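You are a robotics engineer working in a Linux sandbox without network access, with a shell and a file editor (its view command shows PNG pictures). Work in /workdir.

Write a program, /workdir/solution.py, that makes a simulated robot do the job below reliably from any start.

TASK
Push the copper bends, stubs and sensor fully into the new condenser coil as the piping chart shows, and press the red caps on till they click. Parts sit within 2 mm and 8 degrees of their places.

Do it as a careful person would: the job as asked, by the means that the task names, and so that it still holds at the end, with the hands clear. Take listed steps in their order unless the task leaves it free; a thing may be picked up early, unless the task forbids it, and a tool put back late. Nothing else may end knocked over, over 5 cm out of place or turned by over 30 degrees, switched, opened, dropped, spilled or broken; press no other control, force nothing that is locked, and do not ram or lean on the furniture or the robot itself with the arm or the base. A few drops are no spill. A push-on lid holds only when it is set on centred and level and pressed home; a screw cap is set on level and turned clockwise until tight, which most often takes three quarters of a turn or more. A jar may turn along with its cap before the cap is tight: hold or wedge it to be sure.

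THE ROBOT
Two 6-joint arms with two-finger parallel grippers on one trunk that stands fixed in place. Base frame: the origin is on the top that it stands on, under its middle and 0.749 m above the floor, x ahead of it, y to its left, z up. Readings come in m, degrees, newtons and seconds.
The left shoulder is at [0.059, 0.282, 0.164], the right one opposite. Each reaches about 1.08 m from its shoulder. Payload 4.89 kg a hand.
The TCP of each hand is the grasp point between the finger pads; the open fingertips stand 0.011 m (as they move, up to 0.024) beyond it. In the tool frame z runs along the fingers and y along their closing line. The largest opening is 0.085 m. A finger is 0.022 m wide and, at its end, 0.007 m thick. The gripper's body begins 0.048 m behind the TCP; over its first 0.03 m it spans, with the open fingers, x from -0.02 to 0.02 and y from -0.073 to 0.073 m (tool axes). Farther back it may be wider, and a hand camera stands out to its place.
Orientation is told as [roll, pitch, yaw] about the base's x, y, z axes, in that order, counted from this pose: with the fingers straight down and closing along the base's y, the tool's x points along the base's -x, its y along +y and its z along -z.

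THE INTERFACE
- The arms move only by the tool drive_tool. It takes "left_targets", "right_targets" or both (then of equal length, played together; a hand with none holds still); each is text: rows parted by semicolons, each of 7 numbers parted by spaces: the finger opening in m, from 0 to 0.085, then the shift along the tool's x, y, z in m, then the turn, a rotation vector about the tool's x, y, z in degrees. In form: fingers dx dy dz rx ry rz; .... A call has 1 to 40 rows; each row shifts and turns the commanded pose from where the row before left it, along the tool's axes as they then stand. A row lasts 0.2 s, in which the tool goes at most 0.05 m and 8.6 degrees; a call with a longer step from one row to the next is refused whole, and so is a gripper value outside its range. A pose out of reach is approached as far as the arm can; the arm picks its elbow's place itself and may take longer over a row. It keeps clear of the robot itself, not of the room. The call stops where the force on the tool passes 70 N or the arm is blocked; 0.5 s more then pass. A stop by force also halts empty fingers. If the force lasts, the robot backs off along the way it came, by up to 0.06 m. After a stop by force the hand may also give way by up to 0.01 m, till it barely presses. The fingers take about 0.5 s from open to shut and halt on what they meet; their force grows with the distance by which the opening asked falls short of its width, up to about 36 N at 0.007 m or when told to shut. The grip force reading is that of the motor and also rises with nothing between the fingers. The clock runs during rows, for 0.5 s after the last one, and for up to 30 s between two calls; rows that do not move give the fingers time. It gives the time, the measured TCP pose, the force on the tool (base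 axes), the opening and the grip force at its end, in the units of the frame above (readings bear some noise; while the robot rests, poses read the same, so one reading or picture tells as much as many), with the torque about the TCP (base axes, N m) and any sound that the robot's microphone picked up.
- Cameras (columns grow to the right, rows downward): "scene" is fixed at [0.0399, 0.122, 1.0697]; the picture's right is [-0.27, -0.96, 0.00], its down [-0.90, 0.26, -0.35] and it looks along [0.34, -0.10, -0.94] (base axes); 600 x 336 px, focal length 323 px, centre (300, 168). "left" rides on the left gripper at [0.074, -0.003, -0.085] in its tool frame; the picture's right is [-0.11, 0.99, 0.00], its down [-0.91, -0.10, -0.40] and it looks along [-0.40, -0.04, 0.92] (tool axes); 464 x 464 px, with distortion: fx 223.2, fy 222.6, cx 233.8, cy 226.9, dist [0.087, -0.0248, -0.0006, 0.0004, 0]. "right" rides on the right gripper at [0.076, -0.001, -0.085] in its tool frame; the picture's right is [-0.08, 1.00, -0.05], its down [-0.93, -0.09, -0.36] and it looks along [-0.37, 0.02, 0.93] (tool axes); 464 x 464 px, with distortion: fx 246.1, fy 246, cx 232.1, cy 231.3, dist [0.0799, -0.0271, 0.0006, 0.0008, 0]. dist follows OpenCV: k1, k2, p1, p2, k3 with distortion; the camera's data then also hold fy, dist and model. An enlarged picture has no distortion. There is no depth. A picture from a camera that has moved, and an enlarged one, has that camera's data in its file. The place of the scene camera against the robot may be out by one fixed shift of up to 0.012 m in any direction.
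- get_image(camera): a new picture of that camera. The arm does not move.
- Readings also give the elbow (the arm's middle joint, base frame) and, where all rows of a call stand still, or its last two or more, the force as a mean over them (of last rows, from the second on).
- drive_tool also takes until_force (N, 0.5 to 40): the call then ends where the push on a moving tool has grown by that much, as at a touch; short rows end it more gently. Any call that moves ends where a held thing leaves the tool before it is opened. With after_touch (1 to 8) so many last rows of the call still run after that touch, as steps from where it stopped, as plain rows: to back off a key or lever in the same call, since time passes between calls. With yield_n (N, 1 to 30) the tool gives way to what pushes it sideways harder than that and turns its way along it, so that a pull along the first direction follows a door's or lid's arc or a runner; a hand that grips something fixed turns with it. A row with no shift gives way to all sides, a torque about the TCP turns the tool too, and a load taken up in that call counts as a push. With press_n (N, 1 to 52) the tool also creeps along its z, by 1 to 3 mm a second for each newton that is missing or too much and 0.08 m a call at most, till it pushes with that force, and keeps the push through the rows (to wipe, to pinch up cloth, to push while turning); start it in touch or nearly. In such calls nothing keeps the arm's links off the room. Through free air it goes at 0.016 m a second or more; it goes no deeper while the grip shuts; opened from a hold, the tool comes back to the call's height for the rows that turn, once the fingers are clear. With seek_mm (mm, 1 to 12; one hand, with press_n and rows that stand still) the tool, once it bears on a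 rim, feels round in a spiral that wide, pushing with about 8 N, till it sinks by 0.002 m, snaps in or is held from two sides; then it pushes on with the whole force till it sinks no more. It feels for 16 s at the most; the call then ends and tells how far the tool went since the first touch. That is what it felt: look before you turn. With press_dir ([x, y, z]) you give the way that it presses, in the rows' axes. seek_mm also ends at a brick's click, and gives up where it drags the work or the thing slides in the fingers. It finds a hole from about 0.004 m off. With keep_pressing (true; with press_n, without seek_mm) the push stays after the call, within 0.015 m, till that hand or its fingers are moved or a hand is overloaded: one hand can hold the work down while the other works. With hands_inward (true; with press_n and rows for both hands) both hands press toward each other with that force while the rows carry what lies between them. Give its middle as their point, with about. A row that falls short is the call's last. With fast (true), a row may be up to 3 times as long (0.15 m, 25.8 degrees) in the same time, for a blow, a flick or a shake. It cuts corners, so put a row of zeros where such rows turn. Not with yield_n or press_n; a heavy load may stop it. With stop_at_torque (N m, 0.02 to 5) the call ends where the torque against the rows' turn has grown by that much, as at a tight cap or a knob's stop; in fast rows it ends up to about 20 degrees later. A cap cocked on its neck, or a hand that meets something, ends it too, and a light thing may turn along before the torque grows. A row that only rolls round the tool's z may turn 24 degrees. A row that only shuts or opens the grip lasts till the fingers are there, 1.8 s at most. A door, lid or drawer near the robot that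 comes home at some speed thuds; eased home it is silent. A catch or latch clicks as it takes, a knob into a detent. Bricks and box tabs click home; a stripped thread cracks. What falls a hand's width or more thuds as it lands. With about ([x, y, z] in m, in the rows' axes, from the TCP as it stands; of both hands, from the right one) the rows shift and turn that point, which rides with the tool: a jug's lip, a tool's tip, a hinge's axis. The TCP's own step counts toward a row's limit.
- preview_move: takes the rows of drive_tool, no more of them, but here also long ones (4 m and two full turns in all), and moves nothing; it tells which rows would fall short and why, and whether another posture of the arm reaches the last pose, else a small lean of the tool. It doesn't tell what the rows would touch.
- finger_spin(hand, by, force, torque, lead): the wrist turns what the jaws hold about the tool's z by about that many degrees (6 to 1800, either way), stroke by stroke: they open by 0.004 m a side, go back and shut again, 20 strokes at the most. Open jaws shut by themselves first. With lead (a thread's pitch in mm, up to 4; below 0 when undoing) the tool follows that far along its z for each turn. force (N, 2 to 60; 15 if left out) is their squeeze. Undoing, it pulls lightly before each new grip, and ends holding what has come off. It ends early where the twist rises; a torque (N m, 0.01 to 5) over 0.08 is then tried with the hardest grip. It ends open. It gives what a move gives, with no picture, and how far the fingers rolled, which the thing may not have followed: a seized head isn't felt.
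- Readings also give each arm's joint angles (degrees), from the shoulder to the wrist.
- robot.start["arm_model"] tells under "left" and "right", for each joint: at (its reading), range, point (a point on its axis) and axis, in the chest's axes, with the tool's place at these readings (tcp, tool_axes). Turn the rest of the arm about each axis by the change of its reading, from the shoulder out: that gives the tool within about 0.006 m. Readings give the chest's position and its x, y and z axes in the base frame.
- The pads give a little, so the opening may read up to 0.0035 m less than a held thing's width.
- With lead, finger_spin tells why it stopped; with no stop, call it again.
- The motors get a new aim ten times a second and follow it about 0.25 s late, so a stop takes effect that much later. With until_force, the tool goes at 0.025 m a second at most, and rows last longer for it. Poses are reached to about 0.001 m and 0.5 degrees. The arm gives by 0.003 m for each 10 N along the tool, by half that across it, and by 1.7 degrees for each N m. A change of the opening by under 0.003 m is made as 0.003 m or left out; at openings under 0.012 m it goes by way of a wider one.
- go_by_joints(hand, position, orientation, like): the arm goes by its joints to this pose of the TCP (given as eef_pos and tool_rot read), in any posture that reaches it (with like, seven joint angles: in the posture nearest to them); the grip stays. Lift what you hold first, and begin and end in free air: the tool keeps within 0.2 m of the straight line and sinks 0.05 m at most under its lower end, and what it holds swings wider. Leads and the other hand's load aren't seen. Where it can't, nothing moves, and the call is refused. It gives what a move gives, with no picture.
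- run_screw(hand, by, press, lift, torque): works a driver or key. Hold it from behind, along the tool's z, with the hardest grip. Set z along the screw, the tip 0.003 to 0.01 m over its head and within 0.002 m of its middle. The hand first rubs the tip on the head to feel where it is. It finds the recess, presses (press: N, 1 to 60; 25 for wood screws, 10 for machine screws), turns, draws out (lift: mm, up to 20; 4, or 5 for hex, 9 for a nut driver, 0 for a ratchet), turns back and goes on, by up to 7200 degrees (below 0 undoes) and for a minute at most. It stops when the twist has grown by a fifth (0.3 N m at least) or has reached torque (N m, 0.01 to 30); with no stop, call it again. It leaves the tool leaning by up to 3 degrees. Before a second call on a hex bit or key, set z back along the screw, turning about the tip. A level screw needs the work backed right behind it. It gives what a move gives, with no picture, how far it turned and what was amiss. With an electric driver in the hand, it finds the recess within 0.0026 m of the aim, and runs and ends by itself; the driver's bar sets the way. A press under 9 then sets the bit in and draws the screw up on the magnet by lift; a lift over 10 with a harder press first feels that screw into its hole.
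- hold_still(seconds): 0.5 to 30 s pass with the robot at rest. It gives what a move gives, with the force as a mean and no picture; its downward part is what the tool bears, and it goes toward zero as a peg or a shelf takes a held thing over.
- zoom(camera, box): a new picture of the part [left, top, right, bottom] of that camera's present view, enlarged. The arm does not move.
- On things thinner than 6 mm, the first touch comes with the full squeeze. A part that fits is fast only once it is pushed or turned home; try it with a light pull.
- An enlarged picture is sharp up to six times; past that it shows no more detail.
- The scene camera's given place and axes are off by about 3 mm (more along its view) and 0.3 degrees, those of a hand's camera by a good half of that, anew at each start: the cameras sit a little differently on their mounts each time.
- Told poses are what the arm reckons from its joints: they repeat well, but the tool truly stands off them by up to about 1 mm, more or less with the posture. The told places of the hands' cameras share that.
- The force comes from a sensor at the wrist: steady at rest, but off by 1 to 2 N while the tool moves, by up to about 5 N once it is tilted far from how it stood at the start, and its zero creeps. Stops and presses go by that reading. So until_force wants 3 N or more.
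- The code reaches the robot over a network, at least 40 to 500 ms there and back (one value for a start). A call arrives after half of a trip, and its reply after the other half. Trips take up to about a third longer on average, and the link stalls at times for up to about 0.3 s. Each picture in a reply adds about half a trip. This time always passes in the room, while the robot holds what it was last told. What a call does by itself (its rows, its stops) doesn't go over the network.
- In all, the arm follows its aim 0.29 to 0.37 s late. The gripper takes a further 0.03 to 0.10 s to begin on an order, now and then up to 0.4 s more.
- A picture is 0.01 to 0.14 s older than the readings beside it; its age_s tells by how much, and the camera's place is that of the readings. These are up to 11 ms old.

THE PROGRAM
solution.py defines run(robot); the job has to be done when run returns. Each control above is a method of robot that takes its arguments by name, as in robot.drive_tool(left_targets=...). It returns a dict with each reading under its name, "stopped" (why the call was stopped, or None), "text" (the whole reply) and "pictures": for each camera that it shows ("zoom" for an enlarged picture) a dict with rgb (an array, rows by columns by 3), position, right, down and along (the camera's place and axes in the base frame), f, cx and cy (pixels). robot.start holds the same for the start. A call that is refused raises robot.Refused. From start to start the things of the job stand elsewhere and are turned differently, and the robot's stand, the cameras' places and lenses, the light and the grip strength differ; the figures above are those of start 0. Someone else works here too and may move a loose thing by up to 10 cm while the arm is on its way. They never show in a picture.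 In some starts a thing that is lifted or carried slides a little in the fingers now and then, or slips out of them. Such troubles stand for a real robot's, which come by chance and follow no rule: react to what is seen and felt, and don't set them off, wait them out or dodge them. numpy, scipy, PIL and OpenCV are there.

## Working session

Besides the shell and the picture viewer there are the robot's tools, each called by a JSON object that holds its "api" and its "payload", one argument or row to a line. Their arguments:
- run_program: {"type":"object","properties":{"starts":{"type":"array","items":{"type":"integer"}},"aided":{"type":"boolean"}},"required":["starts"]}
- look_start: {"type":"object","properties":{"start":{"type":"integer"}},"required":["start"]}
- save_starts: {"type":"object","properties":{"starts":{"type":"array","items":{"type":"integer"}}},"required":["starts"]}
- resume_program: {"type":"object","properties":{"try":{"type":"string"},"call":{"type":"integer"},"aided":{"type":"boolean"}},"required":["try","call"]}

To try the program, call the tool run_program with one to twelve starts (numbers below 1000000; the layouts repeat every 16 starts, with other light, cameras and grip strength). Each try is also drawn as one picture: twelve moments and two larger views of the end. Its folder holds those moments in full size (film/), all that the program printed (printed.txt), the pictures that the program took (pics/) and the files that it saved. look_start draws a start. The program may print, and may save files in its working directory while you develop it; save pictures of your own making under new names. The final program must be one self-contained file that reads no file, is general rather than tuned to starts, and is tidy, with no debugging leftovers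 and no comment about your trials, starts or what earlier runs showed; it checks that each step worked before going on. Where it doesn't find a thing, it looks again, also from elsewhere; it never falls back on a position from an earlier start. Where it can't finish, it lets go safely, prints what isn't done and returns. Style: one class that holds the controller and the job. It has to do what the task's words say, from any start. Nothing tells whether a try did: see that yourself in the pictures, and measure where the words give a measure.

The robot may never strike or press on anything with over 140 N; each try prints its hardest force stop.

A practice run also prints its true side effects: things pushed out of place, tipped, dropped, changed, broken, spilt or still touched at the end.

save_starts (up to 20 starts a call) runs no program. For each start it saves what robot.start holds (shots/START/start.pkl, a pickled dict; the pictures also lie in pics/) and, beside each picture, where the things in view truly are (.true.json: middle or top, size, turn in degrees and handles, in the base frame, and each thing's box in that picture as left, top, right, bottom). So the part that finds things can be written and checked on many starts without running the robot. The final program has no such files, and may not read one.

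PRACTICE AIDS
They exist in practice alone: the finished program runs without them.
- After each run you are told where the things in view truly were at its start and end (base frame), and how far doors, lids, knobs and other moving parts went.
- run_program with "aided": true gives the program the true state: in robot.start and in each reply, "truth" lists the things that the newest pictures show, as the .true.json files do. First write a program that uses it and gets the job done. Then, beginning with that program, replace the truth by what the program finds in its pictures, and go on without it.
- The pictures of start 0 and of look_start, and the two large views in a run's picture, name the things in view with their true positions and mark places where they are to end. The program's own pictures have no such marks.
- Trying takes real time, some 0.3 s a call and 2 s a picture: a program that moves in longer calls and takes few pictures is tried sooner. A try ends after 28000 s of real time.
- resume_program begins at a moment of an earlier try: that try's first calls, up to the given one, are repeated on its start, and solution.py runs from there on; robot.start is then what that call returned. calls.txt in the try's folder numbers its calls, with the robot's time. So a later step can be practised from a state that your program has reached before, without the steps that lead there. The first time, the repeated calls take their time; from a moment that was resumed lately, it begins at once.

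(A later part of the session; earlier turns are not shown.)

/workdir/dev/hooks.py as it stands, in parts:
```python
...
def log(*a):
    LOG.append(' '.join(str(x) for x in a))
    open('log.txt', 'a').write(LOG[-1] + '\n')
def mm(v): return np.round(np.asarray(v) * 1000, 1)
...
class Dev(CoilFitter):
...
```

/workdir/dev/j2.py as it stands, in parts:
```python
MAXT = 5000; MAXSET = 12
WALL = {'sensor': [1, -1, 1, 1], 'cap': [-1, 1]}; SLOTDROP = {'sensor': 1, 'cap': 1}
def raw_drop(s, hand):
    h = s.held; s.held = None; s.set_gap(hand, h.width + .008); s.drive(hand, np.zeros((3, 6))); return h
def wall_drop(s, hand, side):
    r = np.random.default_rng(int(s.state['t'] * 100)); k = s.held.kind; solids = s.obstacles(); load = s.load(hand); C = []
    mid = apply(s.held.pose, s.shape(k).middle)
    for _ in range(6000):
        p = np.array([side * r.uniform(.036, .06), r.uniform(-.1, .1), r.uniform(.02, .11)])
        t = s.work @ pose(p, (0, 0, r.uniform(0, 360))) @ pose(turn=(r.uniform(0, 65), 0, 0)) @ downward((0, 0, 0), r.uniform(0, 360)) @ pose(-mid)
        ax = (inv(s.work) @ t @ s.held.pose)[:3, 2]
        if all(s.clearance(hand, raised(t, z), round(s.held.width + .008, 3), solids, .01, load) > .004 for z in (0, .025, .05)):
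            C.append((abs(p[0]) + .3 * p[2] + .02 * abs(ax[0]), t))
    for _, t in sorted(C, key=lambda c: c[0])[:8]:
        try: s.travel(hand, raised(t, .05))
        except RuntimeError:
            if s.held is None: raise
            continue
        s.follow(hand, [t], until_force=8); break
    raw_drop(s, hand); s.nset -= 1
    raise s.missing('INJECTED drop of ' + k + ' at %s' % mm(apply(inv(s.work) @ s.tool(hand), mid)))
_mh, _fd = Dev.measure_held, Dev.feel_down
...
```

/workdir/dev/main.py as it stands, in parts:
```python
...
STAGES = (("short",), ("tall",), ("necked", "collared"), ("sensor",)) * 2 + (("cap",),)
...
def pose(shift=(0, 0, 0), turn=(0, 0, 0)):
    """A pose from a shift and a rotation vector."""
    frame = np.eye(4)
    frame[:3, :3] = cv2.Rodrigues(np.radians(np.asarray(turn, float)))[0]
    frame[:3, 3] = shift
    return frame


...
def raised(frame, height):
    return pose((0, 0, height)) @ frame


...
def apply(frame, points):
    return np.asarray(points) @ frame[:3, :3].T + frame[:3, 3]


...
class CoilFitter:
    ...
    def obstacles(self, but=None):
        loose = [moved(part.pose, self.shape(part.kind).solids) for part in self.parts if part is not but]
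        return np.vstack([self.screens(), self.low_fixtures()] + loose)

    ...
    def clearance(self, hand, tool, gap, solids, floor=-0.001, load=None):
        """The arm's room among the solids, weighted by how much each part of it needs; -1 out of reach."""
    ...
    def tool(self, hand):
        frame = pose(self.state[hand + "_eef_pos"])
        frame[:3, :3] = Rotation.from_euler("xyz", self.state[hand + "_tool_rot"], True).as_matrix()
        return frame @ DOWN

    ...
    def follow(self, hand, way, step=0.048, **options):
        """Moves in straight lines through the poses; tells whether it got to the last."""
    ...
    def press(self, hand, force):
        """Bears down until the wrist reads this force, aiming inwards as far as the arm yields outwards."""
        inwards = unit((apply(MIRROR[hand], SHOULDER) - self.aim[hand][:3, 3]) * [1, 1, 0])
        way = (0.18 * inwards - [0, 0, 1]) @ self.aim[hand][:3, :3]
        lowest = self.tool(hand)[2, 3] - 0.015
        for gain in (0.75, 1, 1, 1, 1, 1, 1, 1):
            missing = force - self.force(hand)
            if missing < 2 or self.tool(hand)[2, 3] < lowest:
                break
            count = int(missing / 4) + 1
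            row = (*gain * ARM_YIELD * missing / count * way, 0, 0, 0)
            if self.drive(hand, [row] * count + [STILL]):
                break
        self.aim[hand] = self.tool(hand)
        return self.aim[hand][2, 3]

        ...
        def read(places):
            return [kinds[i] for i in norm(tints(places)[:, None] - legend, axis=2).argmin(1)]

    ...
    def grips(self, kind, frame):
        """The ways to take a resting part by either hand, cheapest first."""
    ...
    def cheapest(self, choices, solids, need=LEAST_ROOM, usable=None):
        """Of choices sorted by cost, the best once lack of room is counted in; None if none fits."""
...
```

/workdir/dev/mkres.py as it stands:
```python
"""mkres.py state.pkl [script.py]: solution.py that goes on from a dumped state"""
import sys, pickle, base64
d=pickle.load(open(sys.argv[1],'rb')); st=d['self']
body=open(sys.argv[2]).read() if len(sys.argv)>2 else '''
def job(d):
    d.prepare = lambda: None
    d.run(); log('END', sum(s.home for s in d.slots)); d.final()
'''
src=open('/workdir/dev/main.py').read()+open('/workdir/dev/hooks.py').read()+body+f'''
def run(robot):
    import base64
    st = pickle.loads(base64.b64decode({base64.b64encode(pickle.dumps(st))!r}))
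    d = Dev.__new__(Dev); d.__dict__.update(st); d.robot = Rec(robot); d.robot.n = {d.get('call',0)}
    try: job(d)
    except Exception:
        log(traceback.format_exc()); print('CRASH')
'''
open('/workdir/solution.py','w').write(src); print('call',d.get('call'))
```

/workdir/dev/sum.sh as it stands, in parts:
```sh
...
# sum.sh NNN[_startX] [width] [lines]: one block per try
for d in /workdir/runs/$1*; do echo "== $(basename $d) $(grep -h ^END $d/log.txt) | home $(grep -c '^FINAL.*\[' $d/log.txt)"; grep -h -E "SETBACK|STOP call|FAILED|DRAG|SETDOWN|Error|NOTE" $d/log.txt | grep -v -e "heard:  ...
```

```bash
cd /workdir && cp dev/main_v15.py solution.py; d=$(ls -d runs/*_start122 | tail -1); echo $d; grep -v -e "^    S" -e FINAL -e picked -e "  fit .* 2 q" $d/log.txt | sed -e 's/  */ /g' -e "s/'handle', 'handle', //" | cut -c1-150 | head -110
```

```text
runs/054_start122
opening 0.0112
SETBACK INJECTED drop of sensor at [ 47.7 -29.3 37.1] call 564 t 1073.7 ['mh', 'wall_drop']
survey 47 call 590 cpu 6.7
HANDLE sensor [ 459.7 -274. 0.7] call 590 t 1106.5 cpu 17
 fit 49 3 q 0.92 sensor at [ 459.5 -274.3 1.2] tilt 89.8 ERR [ 0.5 -0.3 0.2] truetilt 90 W[ 142.2 -118.8 6.1] ax[0.7 0.8 0. ]
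 pick right w 11.3 cost 5.1 tooltilt 1 room 4.6 q [ 1. 11. 133. 143. 89. -43.] call 596
SETBACK INJECTED drop of sensor at [57.7 91.8 22.9] call 606 t 1158.2 ['mh', 'wall_drop']
survey 51 call 632 cpu 5.3
HANDLE sensor [390.9 -68. 0.7] call 632 t 1190.6 cpu 40
 fit 53 3 q 0.88 sensor at [390.3 -67.9 1.2] tilt 90.2 ERR [0.3 0.1 0.2] truetilt 90 W[57.9 82. 6.2] ax[ 0.1 1. -0. ]
 pick right w 41.1 cost 10.2 tooltilt 9 room 3.9 q [ 27. 19. 120. 131. 85. -143.] call 638
SETBACK INJECTED drop of sensor at [-46.5 66.5 33.4] call 648 t 1247.7 ['mh', 'wall_drop']
survey 55 call 674 cpu 6.1
HANDLE sensor [286.4 -71.8 8.7] call 674 t 1278.6 cpu 62
 fit 57 3 q 0.79 sensor at [286. -70.1 8.6] tilt 91.0 ERR [ 0. -0.1 -0.4] truetilt 90 W[-45.9 72. 13.6] ax[ 0.1 -1. -0. ]
 pick right w 5.6 cost 9.7 tooltilt 33 room 1.8 q [ 59. 18. 137. 166. 121. 148.] call 680
SETBACK INJECTED drop of sensor at [ 50.6 -57.7 40.3] call 690 t 1338.7 ['mh', 'wall_drop']
survey 59 call 716 cpu 7.8
HANDLE sensor [ 444.5 -212.2 0.7] call 716 t 1376.4 cpu 90
 fit 61 3 q 0.90 sensor at [ 444.3 -212.3 1.1] tilt 89.6 ERR [ 0.3 -0.3 0.1] truetilt 90 W[122.4 -58.1 6.1] ax[-1. 0.2 0. ]
 pick right w 11.3 cost 4.8 tooltilt 0 room 11.0 q [ 11. 11. 134. 144. 90. -153.] call 722
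 held 62 q 0.76 foot moved [-0.7 0.3 -0.3] [0. 0.1 0.4] sensor at [ 433. -200.7 215.3] tilt 89.7 ERR [1. 0.3 0.3] truetilt 90 W[110.3 -47.4 220.2] ax[
 SETDOWN [ 519.3 -500.1 0.7] lying call 733
 feel [0.2 0.5 5.3] [-1.3, -0.3, -0.1]
HANDLE sensor [ 519.3 -520.6 0.7] call 738 t 1442.0 cpu 105
 fit 64 3 q 0.91 sensor at [ 514.3 -520.1 0.8] tilt 89.9 ERR [ 0.3 -0.1 -0.2] truetilt 90 W[ 214.9 -359.9 5.8] ax[ 0.1 -1. 0. ]
 pick right w 11.3 cost 2.7 tooltilt 60 room 8.9 q [-50. 34. 106. 86. 57. 22.] call 744
 held 65 q 0.89 foot moved [-0.1 0.1 -0.1] [-0.2 -0.5 0.1] sensor at [ 444. -193.6 203. ] tilt 29.4 ERR [0. 0.4 1. ] truetilt 30 W[120.8 -39.4 207.9] 
 insert the well tooltilt 29 room 7.7 call 754
 SLOTDROP
SETBACK the sensor has slipped call 760 t 1477.9 ['insert', 'insert', 'push', 'fd', 'set_gap', 'drive', 'check_grip']
 press sensor right from [ 0.2 0.8 16.4] to [-0.8 -1.2 0.6] [-1.7, 2.9, 17.5] 
survey 67 call 793 cpu 5.0
HANDLE cap [ 443.9 -139.8 7.5] call 793 t 1524.5 cpu 115
 pick right w 17.8 cost -0.5 tooltilt 0 room 8.4 q [ 20. 15. 127. 142. 90. -13.] call 797
SETBACK INJECTED drop of cap at [50.2 69.4 25.1] call 807 t 1562.5 ['mh', 'wall_drop']
survey 70 call 833 cpu 4.6
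HANDLE cap [ 220.9 -271.9 3.5] call 833 t 1598.7 cpu 127
 pick right w 17.8 cost 0.6 tooltilt 14 room 3.6 q [ 23. -16. 156. 135. 103. -66.] call 837
SETBACK the fingers missed the cap call 843 t 1625.2 ['pick', 'pick']
survey 73 call 869 cpu 5.9
HANDLE cap [ 217.3 -172.3 3.5] call 869 t 1659.7 cpu 135
 pick right w 17.8 cost -0.4 tooltilt 0 room 7.7 q [ 30. -10. 153. 144. 90. -59.] call 873
SETBACK INJECTED drop of cap at [-36.9 43.1 101.4] call 883 t 1697.2 ['mh', 'wall_drop']
survey 76 call 909 cpu 3.9
HANDLE cap [395.2 -82.3 4. ] call 909 t 1733.3 cpu 145
 fit 78 3 q 0.91 cap at [395.5 -82. 4.6] tilt 90.2 ERR [0.5 0. 0.6] truetilt 90 W[64.2 68.3 9.6] ax[ 1. 0.1 -0. ]
 pick right w 17.8 cost 4.3 tooltilt 38 room 9.6 q [ 20. 29. 104. 97. 75. 14.] call 915
 held 79 q 0.86 foot moved [ 0.3 0.1 -0.3] [ 0.1 0.9 -0.1] cap at [ 445.7 -196.3 211.8] tilt 53.2 ERR [-0.3 0.7 0.8] truetilt 52 W[122.6 -42. 216.8] a
 insert front 11 tooltilt 53 room 2.9 call 926
 SLOTDROP
SETBACK the cap has slipped call 932 t 1794.8 ['insert', 'insert', 'push', 'fd', 'set_gap', 'drive', 'check_grip']
survey 81 call 958 cpu 4.3
 NOTE call 962 t 1843.3 ['heard: snap']
 press cap right from [ 0.9 -0.2 1.8] to [ 1.6 -1.5 -0. ] [-5.0, 0.8, 48.3] click
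HANDLE cap [184.4 -73.7 7.5] call 967 t 1850.1 cpu 160
 pick right w 17.8 cost 10.0 tooltilt 60 room 7.5 q [ 59. 37. 99. 76. 103. -8.] call 971
 held 83 q 0.84 foot moved [-0.7 -0.4 0.4] [-0.2 6.3 -0.2] cap at [ 445.6 -196.6 212.6] tilt 126.3 ERR [-0.4 0.4 0.6] truetilt 127 W[122.6 -42.3 217.6
 SETDOWN [189.8 -21.3 4. ] lying call 982
 feel [-0. 0.1 5.5] [-0.5, 0.6, -1.7]
HANDLE cap [195.8 -15.3 4. ] call 987 t 1899.1 cpu 172
 fit 85 3 q 0.94 cap at [195.3 -16.4 4.4] tilt 87.1 ERR [ 0.3 -0.4 0.4] truetilt 87 W[-140.4 118.9 9.3] ax[0.6 0.8 0.1]
 pick right w 17.8 cost 3.8 tooltilt 42 room 6.9 q [ 51. 29. 103. 91. 87. 5.] call 993
 held 86 q 0.82 foot moved [0.2 0.1 0. ] [ 0.1 0.1 -0.1] cap at [ 446.3 -197.2 214.5] tilt 45.5 ERR [-0.7 -0.2 0.5] truetilt 45 W[123.3 -42.9 219.4] a
 insert back 2 tooltilt 45 room 3.7 call 1003
 feel [ 0.2 -0. 2.6] [-0.7, -0.4, -1.5]
 NOTE call 1012 t 1950.3 ['heard: snap']
 press cap right from [1. 0.4 2.1] to [ 0.6 -0.2 -0.1] [-3.2, -1.0, 48.5] click
END 17
```

```bash
cd /workdir/dev && sed -i 's/lowest = self.tool(hand)\[2, 3\] - 0.015/lowest = self.tool(hand)[2, 3] - 0.021/' main.py && grep -n "lowest = self.tool" main.py && python3 - <<'EOF'
s=open('j2.py').read()
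s=s.replace("WALL = {'sensor': [1, -1, 1, 1], 'cap': [-1, 1]}; SLOTDROP = {'sensor': 1, 'cap': 1}","WALL = {'sensor': [1, -1, 1, 1, 1, 1]}; SLOTDROP = {'sensor': 1}; STAGES = STAGES[:-1]")
s=s.replace("range(6000)","range(30000)").replace("r.uniform(.02, .11)","r.uniform(.018, .04)").replace("r.uniform(.036, .06)","r.uniform(.036, .052)").replace("r.uniform(0, 65)","r.uniform(25, 65)")
s=s.replace("        if all(s.clearance(hand, raised(t, z), round(s.held.width + .008, 3), solids, .01, load) > .004","        if (abs(ax[1]) > .96 or abs(s.held.pose[2, 2]) > .5) and all(s.clearance(hand, raised(t, z), round(s.held.width + .005, 3), solids, .008, load) > .0015")
s=s.replace("h.width + .008","h.width + .005").replace("raised(t, z)","pose((side * z * .5, 0, z)) @ t").replace("raised(t, .05)","pose((side * .025, 0, .05)) @ t")
s=s.replace("    raw_drop(s, hand); s.nset -= 1\n","    raw_drop(s, hand); s.nset -= 1; log('  at', mm(apply(inv(s.work) @ s.tool(hand), mid))); s.follow(hand, [t @ pose((0, 0, -.03))], .004, until_force=10)\n")
s+='''
_pg = Dev.plan_grip
def pg(s, part):
    g = WALL.get(part.kind) and s.cheapest([g for g in s.grips(part.kind, part.pose) if abs(g.hold[2, 2]) < .1 and g.width > .01], s.obstacles(but=part))
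    return g or _pg(s, part)
Dev.plan_grip = pg
'''
open('j3.py','w').write(s)
EOF
python3 mkres.py ../runs/050_start122/045_setback.pkl j3.py
```

```text
718:        lowest = self.tool(hand)[2, 3] - 0.021
call 559
```

{"api": "resume_program", "payload": {
  "try": "050_start122",
  "call": 559,
  "aided": true
}}

```text
start 122: the program ran to its end; ended at 1721 s after 295 calls; force stops 0; side effects: none; picture: runs/055_start122/film.png
truly, at the start (base frame, m): short return bend middle [0.451, 0.28, 0.014], turned 93.0 degrees; short return bend middle [0.508, 0.159, 0.014], turned -53.0 degrees; short return bend middle [0.35, 0.272, 0.014], turned -65.0 degrees; short return bend middle [0.422, -0.036, 0.014], turned -13.0 degrees; short return bend middle [0.228, -0.192, 0.014], turned -154.0 degrees; short return bend middle [0.455, -0.209, 0.014], turned -118.0 degrees; short return bend middle [0.385, -0.295, 0.001], turned 84.0 degrees; tall crossover bend middle [0.394, 0.162, 0.03], turned -94.0 degrees; necked liquid stub middle [0.414, 0.256, 0.017], turned -122.0 degrees; collared gas stub middle [0.465, 0.03, 0.02], turned -80.0 degrees; tall crossover bend middle [0.348, -0.453, 0.03], turned -94.0 degrees; necked liquid stub middle [0.427, -0.28, 0.017], turned 42.0 degrees; blue coil sensor middle [0.225, -0.042, 0.016], turned 146.0 degrees; red dust cap middle [0.221, -0.271, 0.004], turned 121.0 degrees; red dust cap middle [0.443, -0.14, 0.004], turned -54.0 degrees; piping chart middle [0.582, -0.109, 0.128], turned -93.0 degrees
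truly, at the end (base frame, m): short return bend middle [0.332, -0.069, 0.099], turned 146.0 degrees; short return bend middle [0.323, -0.014, 0.099], turned 86.0 degrees; short return bend middle [0.339, 0.024, 0.099], turned -34.0 degrees; short return bend middle [0.314, -0.313, 0.099], turned 146.0 degrees; short return bend middle [0.324, -0.176, 0.099], turned -154.0 degrees; short return bend middle [0.33, -0.276, 0.099], turned -94.0 degrees; short return bend middle [0.329, -0.115, 0.099], turned 26.0 degrees; short return bend middle [0.321, -0.222, 0.099], turned -34.0 degrees; tall crossover bend middle [0.332, -0.068, 0.107], turned -124.0 degrees; necked liquid stub middle [0.34, -0.139, 0.103], turned -158.0 degrees; collared gas stub middle [0.349, -0.016, 0.106], turned -82.0 degrees; tall crossover bend middle [0.321, -0.222, 0.107], turned -124.0 degrees; necked liquid stub middle [0.313, -0.152, 0.103], turned -9.0 degrees; collared gas stub middle [0.304, -0.274, 0.106], turned 17.0 degrees; blue coil sensor middle [0.428, -0.144, 0.001], turned 15.0 degrees; red dust cap middle [0.221, -0.271, 0.004], turned 121.0 degrees
CRASH
```

```bash
cd /workdir && cp dev/main_v15.py solution.py; d=$(ls -d runs/*_start122 | tail -1); echo $d; grep -v -e "^    S" -e FINAL -e picked -e "  fit .* 2 q" $d/log.txt | sed -e 's/  */ /g' -e "s/'handle', 'handle', //" | cut -c1-150 | head -90
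```

```text
runs/055_start122
opening 0.0112
 at [ 42.2 -33.6 30.5]
SETBACK INJECTED drop of sensor at [ 51.1 -51. 54.4] call 565 t 1093.4 ['mh', 'wall_drop']
survey 47 call 591 cpu 7.9
HANDLE sensor [ 428. -143.9 0.7] call 591 t 1129.4 cpu 31
HANDLE sensor [367.2 465.8 4.7] call 595 t 1142.8 cpu 33
 fit 50 3 q 0.42 sensor at [370.7 461.4 -0.2] tilt 91.0 W[ -0.7 608.4 4.7] ax[ 0.6 -0.8 -0. ]
SETBACK what looked like a sensor is none on a closer look call 601 t 1159.5 ['examine']
survey 52 call 627 cpu 5.6
HANDLE sensor [ 428.3 -144.1 0.7] call 627 t 1202.2 cpu 52
HANDLE sensor [379.2 447.8 4.7] call 631 t 1213.5 cpu 53
 fit 55 3 q 0.35 sensor at [378.7 448.5 -0.2] tilt 87.6 W[ 8.2 596.1 4.7] ax[-0.5 0.8 0. ]
SETBACK what looked like a sensor is none on a closer look call 637 t 1230.2 ['examine']
survey 57 call 663 cpu 5.9
HANDLE cap [ 443.6 -139.7 7.5] call 663 t 1271.9 cpu 73
HANDLE cap [ 221.1 -271.9 3.5] call 667 t 1284.5 cpu 75
HANDLE sensor [ 428. -144.3 0.7] call 671 t 1293.2 cpu 76
HANDLE necked [ 223. -128.7 16.9] call 675 t 1301.2 cpu 77
 fit 62 3 q 0.17 collared at [ 215.3 -136.7 20.9] tilt 81.0 W[-111.5 0.4 25.9] ax[ 0. -1. 0.2]
SETBACK what looked like a necked stub is none on a closer look call 681 t 1317.6 ['examine']
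HANDLE necked [281.6 372.5 16.9] call 682 t 1327.3 cpu 90
 fit 65 3 q 0.51 necked at [287.1 360.8 2.1] tilt 91.1 W[-76.7 501.9 7. ] ax[-0.4 0.9 -0. ]
SETBACK what looked like a necked stub is none on a closer look call 688 t 1339.6 ['examine']
HANDLE necked [315.5 397.7 1. ] call 689 t 1348.6 cpu 101
 fit 68 3 q 0.28 sensor at [315. 390.6 1.7] tilt 88.6 W[-51.1 533.6 6.6] ax[ 0. -1. 0.]
SETBACK the necked stub is gone on a closer look call 695 t 1360.0 ['examine']
survey 70 call 720 cpu 6.7
HANDLE cap [ 444.2 -139.1 7.5] call 720 t 1399.2 cpu 119
HANDLE cap [ 221.6 -271.6 3.5] call 724 t 1411.3 cpu 120
HANDLE sensor [ 428.3 -144.1 0.7] call 728 t 1420.0 cpu 122
HANDLE necked [ 220.6 -133.6 16.9] call 732 t 1427.9 cpu 123
 fit 75 3 q 0.20 collared at [ 224.2 -134.4 21.7] tilt 89.6 W[-102.9 3.4 26.6] ax[-0.7 0.7 0. ]
SETBACK what looked like a necked stub is none on a closer look call 739 t 1454.8 ['examine']
HANDLE cap [290.1 353.3 4. ] call 740 t 1465.2 cpu 136
 fit 78 3 q 0.40 cap at [290.2 351.8 5.4] tilt 106.8 W[-72.9 493.1 10.3] ax[ 0.2 -0.9 -0.3]
SETBACK what looked like a cap is none on a closer look call 746 t 1479.5 ['examine']
HANDLE necked [317.4 447.6 1. ] call 747 t 1489.3 cpu 148
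 fit 81 3 q 0.29 necked at [318.2 451.3 4.1] tilt 103.7 W[-52.3 594.4 9.1] ax[-0.1 -1. -0.2]
SETBACK the necked stub is gone on a closer look call 753 t 1501.5 ['examine']
survey 83 call 778 cpu 6.3
HANDLE cap [ 443.6 -139.7 7.5] call 778 t 1540.6 cpu 168
HANDLE cap [ 220.9 -271.9 3.5] call 782 t 1552.5 cpu 169
HANDLE sensor [ 427.4 -143.7 0.7] call 786 t 1561.3 cpu 171
HANDLE necked [327.1 486.1 17. ] call 790 t 1569.4 cpu 172
 fit 88 3 q 0.35 sensor at [358.4 475.1 2.5] tilt 91.1 W[-14. 621.1 7.4] ax[ 0.7 -0.7 -0. ]
SETBACK what looked like a necked stub is none on a closer look call 796 t 1585.2 ['examine']
HANDLE necked [318.9 441.3 16.9] call 798 t 1598.0 cpu 185
 fit 91 3 q 0.28 necked at [315.1 435.4 1.2] tilt 91.1 W[-54.2 578.3 6.2] ax[ 0.1 -1. -0. ]
SETBACK the necked stub is gone on a closer look call 804 t 1610.8 ['examine']
survey 93 call 829 cpu 5.7
HANDLE cap [ 221.1 -270.4 7.5] call 829 t 1646.2 cpu 205
HANDLE cap [ 443.6 -139.7 7.5] call 833 t 1660.3 cpu 206
HANDLE sensor [ 428. -143.9 0.7] call 837 t 1666.7 cpu 208
HANDLE necked [ 223. -128.7 16.9] call 841 t 1671.3 cpu 209
 fit 98 3 q 0.26 necked at [ 223.9 -141.5 7.4] tilt 58.5 W[-102.6 -3.7 12.3] ax[ 0.4 -0.7 0.5]
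SETBACK what looked like a necked stub is none on a closer look call 847 t 1689.2 ['examine']
HANDLE necked [282. 372.5 16.9] call 848 t 1699.5 cpu 223
 fit 101 3 q 0.37 cap at [289. 362.7 2.5] tilt 90.8 W[-74.9 503.9 7.5] ax[ 0.4 -0.9 -0. ]
SETBACK what looked like a necked stub is none on a closer look call 854 t 1720.4 ['examine']
Traceback (most recent call last):
 File "solution.py", line 2068, in run
 try: job(d)
 ~~~^^^
 File "solution.py", line 2055, in job
 d.run(); log('END', sum(s.home for s in d.slots)); d.final()
 ~~~~~^^
 File "solution.py", line 1869, in run
 self.do_stage(kinds)
 ~~~~~~~~~~~~~^^^^^^^
 File "solution.py", line 1864, in do_stage
 self.attempt(self.recover)
 ~~~~~~~~~~~~^^^^^^^^^^^^^^
 File "solution.py", line 1989, in attempt
 if s.nset > MAXSET or s.state['t'] > MAXT: raise KeyError('abort')
 ^^^^^^^^^^^^^^^^^^^^^^^
KeyError: 'abort'
```

```bash
cd /workdir/dev; grep -A1 "HANDLE sensor \[ 42" ../runs/055_start122/log.txt | sed 's/  */ /g' | cut -c1-150 | head -6; grep -A10 "^survey 47" ../runs/055_start122/log.txt | sed 's/  */ /g' | cut -c1-150; sed -n 1108,1250p main.py; ls ../runs/055_start122/04[7-9]*; CROP=0.09 python3 show.py 055:122:48
```

```text
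HANDLE sensor [ 428. -143.9 0.7] call 591 t 1129.4 cpu 31
 fit 48 2 q 0.81 cap at [ 444.3 -139.4 4.1] tilt 1.0 W[117.1 14.7 9. ] ax[-0. -0. 1.]
--
HANDLE sensor [ 428.3 -144.1 0.7] call 627 t 1202.2 cpu 52
 fit 53 2 q 0.81 cap at [ 444.2 -139.6 4.1] tilt 0.9 W[116.9 14.5 9. ] ax[-0. -0. 1.]
--
survey 47 call 591 cpu 7.9
 S 0.37 necked at [ 221.2 -132.7 16.9] tilt 0.0 W[-106. 4.8 21.8] ax[0. 0. 1.]
 S 0.79 cap at [ 221.6 -271.6 3.5] tilt 180.0 ERR [ 0.6 -0.6 -0.5] truetilt 0 W[ -95.4 -133.7 8.4] ax[ 0. -0. -1.]
 S 0.47 necked at [313.1 395.4 1. ] tilt 90.0 W[-53.3 538.3 5.9] ax[ 0.1 -1. 0. ]
 S 0.59 sensor at [367.2 465.8 4.7] tilt 90.0 W[ -4.5 612.5 9.6] ax[ 0.6 -0.8 0. ]
 S 0.67 cap at [ 444.2 -138.9 7.5] tilt 0.0 W[116.9 15.2 12.4] ax[0. 0. 1.]
 S 0.56 cap at [289.5 355.1 4. ] tilt 90.0 W[-73.9 496.4 8.9] ax[-0.3 0.9 0. ]
 S 0.51 necked at [317.4 447.6 1. ] tilt 90.0 W[-52.8 590.7 5.9] ax[ 0.1 -1. 0. ]
 S 0.61 sensor at [ 428. -143.9 0.7] tilt 90.0 ERR [ 0. 0.1 -0.3] truetilt 90 W[101.1 9. 5.6] ax[ 0.3 -0.9 0. ]
 S 0.29 necked at [282.2 373.2 16.9] tilt 0.0 W[-82.5 513.9 21.8] ax[0. 0. 1.]
HANDLE sensor [ 428. -143.9 0.7] call 591 t 1129.4 cpu 31
    def match(self, guesses, shifts, views):
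        """For each group of shifts, a few shifted (kind, pose) that cover most of their colour."""
        centre = np.mean([apply(frame, self.shape(kind).middle) for kind, frame in guesses], 0)
        cells, scores = grid(np.arange(-54, 55), np.arange(-54, 55))[..., ::-1], 0
        for view in views:
            origin, cell = project(view, centre), 0.0015 * pixels_per_metre(view, centre)
            votes = {colour: sample(blurred((2.4 * self.colour_map(view, colour) - 1) * view.seen, cell / 2),
                                    origin + cell * cells) for colour in ("copper", "red", "blue")}
            offsets, rows = (project(view, centre + shifts) - origin) / cell, []
            for kind, frame in guesses:
                rows.append(0)
                for colour, rings in self.shape(kind).pieces.items():
                    rings = project(view, apply(frame, rings[:, ::2]))
                    mask, corner = silhouette((rings - origin) / cell * 3, 2)
                    mask = cv2.blur(mask.astype(np.float32), (3, 3))[::3, ::3]
                    cover = cv2.filter2D(votes[colour], -1, mask, anchor=(0, 0),
                                         borderType=cv2.BORDER_CONSTANT)
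                    rows[-1] += sample(cover, offsets + corner / 3 + 54)
            scores = scores + np.array(rows)
        found = []
        for group, table in zip(shifts, scores.swapaxes(0, 1)):
            found += varied((guesses[i][0], pose(group[table[i].argmax()]) @ guesses[i][1])
                            for i in np.argsort(-table.max(1)))
        return found

    def outline(self, kind, frame, view):
        """Points of the part on its outline in this view, and the outline's normals there."""
        body = self.shape(kind)
        cell = pixels_per_metre(view, frame[:3, 3]) / 3000
        mask, corner = silhouette(project(view, apply(frame, body.rings)) / cell, 2)
        line = max(cv2.findContours(mask, cv2.RETR_EXTERNAL, cv2.CHAIN_APPROX_NONE)[0], key=len)[:, 0]
        normals = unit(np.roll(line, -4, 0) - np.roll(line, 4, 0))[::3, ::-1] * [-1, 1]
        tree = cKDTree(project(view, apply(frame, body.skin)) / cell - corner)
        return body.skin[tree.query(line[::3] + 3 * normals)[1]], normals

    def edges(self, kind, frame, view, reach):
        """For visible outline points: how far out the picture's edge lies, and how plain it is."""
        points, normals = self.outline(kind, frame, view)
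        normals = normals * pixels_per_metre(view, frame[:3, 3])
        pixels, offsets = project(view, apply(frame, points)), np.linspace(-reach, reach, 31)
        lines = pixels[:, None] + normals[:, None] * offsets[:, None]
        step = 0.0005 * normals[:, None]
        warmer, yellower = (sample(image, lines - step) - sample(image, lines + step)
                            for image in (view.warmth, view.yellow))
        fall = warmer if kind == "cap" else 0.8 * warmer + 0.4 * yellower
        if kind == "sensor":
            fall[points[:, 2] > 0.02105 * self.scale] *= -1
        fall *= np.exp(-(offsets / reach) ** 2 / 2)
        seen = np.minimum(sample(view.seen, pixels + 0.0015 * normals), sample(view.seen, pixels)) > 0.5
        plain = ramp(fall.max(1), 0.03, 0.12) * (fall.argmax(1) % 30 > 0)
        return points[seen], normals[seen], offsets[fall.argmax(1)][seen], plain[seen]

    def refine(self, kind, frame, views, spread):
        """Pulls a pose onto the edges in the views, as far as spread (shift, turn) makes likely."""
        pivot, change = pose(apply(frame, self.shape(kind).middle)), np.zeros(6)

        def changed(amounts):
            return pivot @ pose(*(amounts * spread).reshape(2, 3)) @ inv(pivot) @ frame

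        for reach in (0.004, 0.003, 0.0025, 0.002, 0.0015, 0.0012):
            rows, wanted = [np.eye(6)], [-change]
            nudged = [changed(change + 0.01 * axis) for axis in np.vstack([np.zeros(6), np.eye(6)])]
            for view in views:
                points, normals, off, plain = self.edges(kind, nudged[0], view, reach)
                out = np.array([(project(view, apply(trial, points)) * normals).sum(1) for trial in nudged])
                weight = np.sqrt(plain / (1 + (3 * off / reach) ** 2) ** 2) / 0.001
                rows.append(((out[1:] - out[0]) * 100 * weight / (normals ** 2).sum(1)).T)
                wanted.append(off * weight)
            change = change + np.linalg.lstsq(np.vstack(rows), np.concatenate(wanted), rcond=None)[0]
        return changed(change)

    def agreement(self, kind, frame, views):
        """From 0 to 1: how well the part's colours fill its silhouette and end there."""
        inside, union, body = 0.0, 1.0, self.shape(kind)
        for view in views:
            cell = pixels_per_metre(view, frame[:3, 3]) / 2000
            mask, corner = silhouette(project(view, apply(frame, body.rings)) / cell, 14)
            pixels = (np.indices(mask.shape)[::-1].transpose(1, 2, 0) + corner) * cell
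            seen = sample(view.seen, pixels)
            colour = np.max([sample(self.colour_map(view, name), pixels) for name in body.pieces], 0) * seen
            inside += (colour * mask).sum()
            union += (np.maximum(seen, 0.1) * mask + colour * (1 - mask)).sum()
        return inside / union

    def sharpness(self, kind, frame, views):
        """The share of the part's visible outline that lies on an edge in the views."""
        found = [self.edges(kind, frame, view, 0.002)[2:] for view in views]
        off, plain = (np.concatenate(values) for values in zip(*found))
        return (plain * ramp(abs(off), 0.0012, 0.0005)).sum() / (len(off) + 10)

    def fits(self, guesses, shifts, views, spread):
        """The likeliest of these guesses, each refined and rated by how well it explains close views."""
        found = []
        for kind, frame in self.match(guesses, shifts, views):
            frame = self.refine(kind, frame, views, np.array(spread))
            quality = math.sqrt(self.agreement(kind, frame, views) * self.sharpness(kind, frame, views))
            found.append(SimpleNamespace(kind=kind, pose=frame, quality=quality))
        return found

    def resting_guesses(self, point, reach, leaning=False):
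        """The ways in which any part may rest near the point; small and large shifts at several heights."""
        foot, near = pose((*point[:2], self.work[2, 3])), np.arange(-reach, reach, 0.0015)
        guesses = [(kind, foot @ stance) for kind in HEIGHT for stance in self.stances(kind)]
        if leaning:
            turns = Rotation.from_quat(self.random.normal(size=(500, 4))).as_rotvec(degrees=True)
            guesses = [(kind, foot @ self.laid(kind, pose(turn=turn)))
                       for kind in HEIGHT for turn in (turns if kind in SPAN else turns[:150])]
        shifts = grid(near, near, (0, 0.004, 0.008, 0.016)).reshape(-1, 4, 3).swapaxes(0, 1)
        return guesses, np.vstack([shifts * [0.3, 0.3, 1], shifts])

    def fit_resting(self, point, views):
        """The part that close views show at the point; rather one that rests in a likely way."""
        supports = [np.vstack([self.low_fixtures(rack), self.bench()]) for rack in (RACK, RACK_UNDER_GROOVES)]
        neighbours = [part for part in self.parts if norm(self.middle(part) - point) > 0.025]

        def merit(fit):
            skin = apply(fit.pose, self.shape(fit.kind).skin)
            afloat = ramp(min(abs(distances(skin, solids).min()) for solids in supports), 0.0012, 0.004)
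            on_its_head = fit.kind != "cap" and fit.pose[2, 2] < -0.9
            surplus = all(slot.filled for slot in self.slots if slot.kind == fit.kind)
            known = any(self.coincide(fit, part) for part in neighbours)
            return (fit.quality - 0.12 * afloat - 0.08 * on_its_head - 0.15 * surplus - 0.3 * known
                    - 3 * norm((self.middle(fit) - point)[:2]))

        found = []
        for leaning in (False, True):
            if max(map(merit, found), default=0) < 0.7:
                found += self.fits(*self.resting_guesses(point, 0.03, leaning), views,
                                   (0.005, 0.005, 0.002, 5 + 10 * leaning, 5 + 10 * leaning, 15))
        best = max(found, key=merit)
        if best.kind == "cap" and sum(self.cap_vote(best, view) for view in views) < 0:
            best.pose = best.pose @ pose(2 * self.shape("cap").middle, (180, 0, 0))
        return best

    def cap_vote(self, cap, view):
        """Above zero if the view bears out which end of the cap is its mouth, darker than its rim."""
        facing = unit(view.camera[:3, 3] - self.middle(cap)) @ cap.pose[:3, 2]
        ring = self.shape("cap").rings[0]
        end = cap.pose @ pose(2 * self.shape("cap").middle * (facing > 0))
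        inner, rim = (project(view, apply(end, share * ring)) for share in (0.4, 0.8))
        hollow = ramp(abs(np.median(sample(view.light, rim)) - sample(view.light, inner)).mean(), 0.05, 0.25)
        return (0.5 - hollow) * facing ** 3 * sample(view.seen, rim).min()

../runs/055_start122/047_survey.pkl
../runs/055_start122/048_fit.pkl
../runs/055_start122/049_fit.pkl
```

View /workdir/pics/a.png

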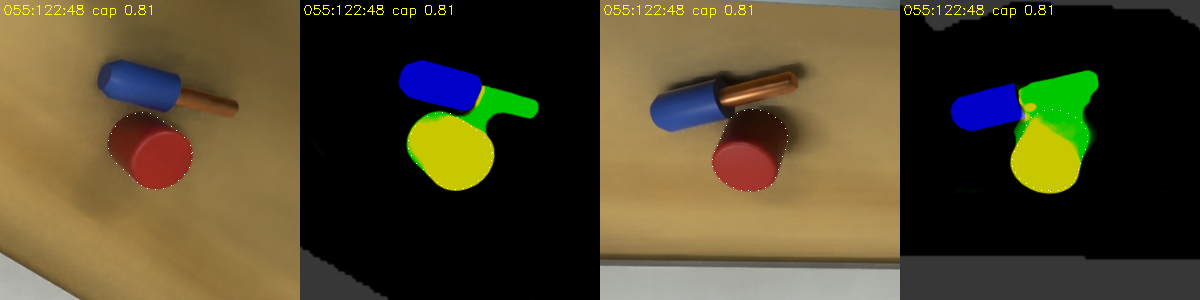

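```bash
cd /workdir/dev; ls; wc -l main.py; diff main.py main_v15.py | head -150
```

```text
base.py
blue.npy
blue.py
blue2.py
build.sh
c1.py
c2.py
cand.py
chartw.py
chartw2.py
corner.py
cover.py
decoy.py
drops.py
e1.py
e2.py
e3.py
e4.py
ed.py
exp_press.py
expsum.py
feat.py
feat2.py
fin.py
fing.py
h1.py
h2.pk
h2.py
h3.py
h4.py
h5.py
h6.py
h7.py
h8.pk
h8.py
h9.py
hooks.py
j1.py
j2.py
j3.py
lay.pkl
lg.sh
main.py
main_v1.py
main_v10.py
main_v11.py
main_v12.py
main_v13.py
main_v14.py
main_v15.py
main_v2.py
main_v3.py
main_v4.py
main_v5.py
main_v6.py
main_v7.py
main_v8.py
main_v9.py
mklay.py
mkres.py
off.py
ortho.py
p1.py
p2.py
pic.py
red.py
reg.py
reg0.py
reg_h.pk
reg_new.pk
reg_old.pk
regc.py
regh.py
resume_tail.py
show.py
show2.py
show3.py
sim.py
simx.py
spot.py
sum.sh
t1.py
t10.py
t11.py
t12.py
t2.py
t3.py
t4.py
t5.py
t50.py
t51.py
t52.py
t6.py
t7.py
t8.py
t9.py
u.py
votes.py
w1.py
w2.py
why.py
why2.py
x1.py
x2.py
1881 main.py
94c94
< COIL_FOOT = [((-0.03, -0.19, 0), (0.03, 0.19, 0.078)),
---
> COIL_FOOT = [((-0.032, -0.19, 0), (0.032, 0.19, 0.078)),
718c718
<         lowest = self.tool(hand)[2, 3] - 0.021
---
>         lowest = self.tool(hand)[2, 3] - 0.015
1575,1596d1574
<     def touches(self, skin, solids):
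<         """Ways to lay the shut fingertips on top of these points, with their room; the steepest first."""
<         offsets = skin - skin[:, None]
<         crest = skin[~((norm(offsets[..., :2], axis=2) < 0.01) & (offsets[..., 2] > 0.001)).any(1)]
<         found = []
< 
<         def add(angles):
<             lean, towards, yaw = angles
<             leaning = pose(self.random.choice(crest), (0, 0, towards)) @ pose(turn=(lean, 0, 0))
<             tool = leaning @ downward((0, 0, 0), yaw)
<             tool = tool @ pose((*np.tanh(10 * tool[2, :2]) * [0.011, 0.007], -fingertip(0)))
<             for hand in SIDE:
<                 room = self.clearance(hand, tool, 0, solids)
<                 found.append(SimpleNamespace(hand=hand, tool=tool, angles=angles, room=room))
< 
<         for angles in self.random.uniform(0, (60, 360, 360), (3000, 3)):
<             add(angles)
<         for spread in (8, 4):
<             for touch in sorted(found, key=lambda touch: -touch.room)[:40] * 20:
<                 add(self.random.normal(touch.angles, spread))
<         return sorted(found, key=lambda touch: touch.angles[0])
< 
1606,1612c1584,1598
<         touches = self.touches(skin, solids)
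<         shifts = sorted((pose(turn=turn)[:3, 0] * 0.04 for turn in ALL_ROUND), key=crowding)[:6]
<         for need, shift, touch in itertools.product((0.003, LEAST_ROOM), shifts, touches):
<             way = (pose(share * step) @ touch.tool
<                    for share in (1, 0.5) for step in (shift, shift + [0, 0, 0.04]))
<             if touch.room > need and all(self.clearance(touch.hand, tool, 0, solids) > need for tool in way):
<                 return touch.hand, touch.tool, shift
---
>         offsets = skin - skin[:, None]
>         overtopped = ((norm(offsets[..., :2], axis=2) < 0.01) & (offsets[..., 2] > 0.001)).any(1)
>         touches, crest = [], skin[~overtopped]
>         for lean in np.linspace(0, 60, 3000):
>             towards, yaw = self.random.uniform(0, 360, 2)
>             leaning = pose(self.random.choice(crest), (0, 0, towards)) @ pose(turn=(lean, 0, 0))
>             tool = leaning @ downward((0, 0, 0), yaw)
>             touches.append(tool @ pose((*np.tanh(10 * tool[2, :2]) * [0.011, 0.007], -fingertip(0))))
>         touches = [(hand, tool) for tool in touches for hand in SIDE
>                    if self.clearance(hand, tool, 0, solids) > 0.003]
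>         for shift in sorted((pose(turn=turn)[:3, 0] * 0.04 for turn in ALL_ROUND), key=crowding)[:6]:
>             for hand, tool in touches:
>                 if all(self.clearance(hand, pose(share * step) @ tool, 0, solids) > 0.003
>                        for share in (1, 0.5) for step in (shift, shift + [0, 0, 0.04])):
>                     return hand, tool, shift
1629,1631d1614
<             # It may have dropped into a slot right below; pressing there will tell.
<             for slot in self.open_slots(held.kind):
<                 slot.filled = norm((self.seat(hand, slot) - self.aim[hand] @ held.pose)[:2, 3]) < 0.01
```

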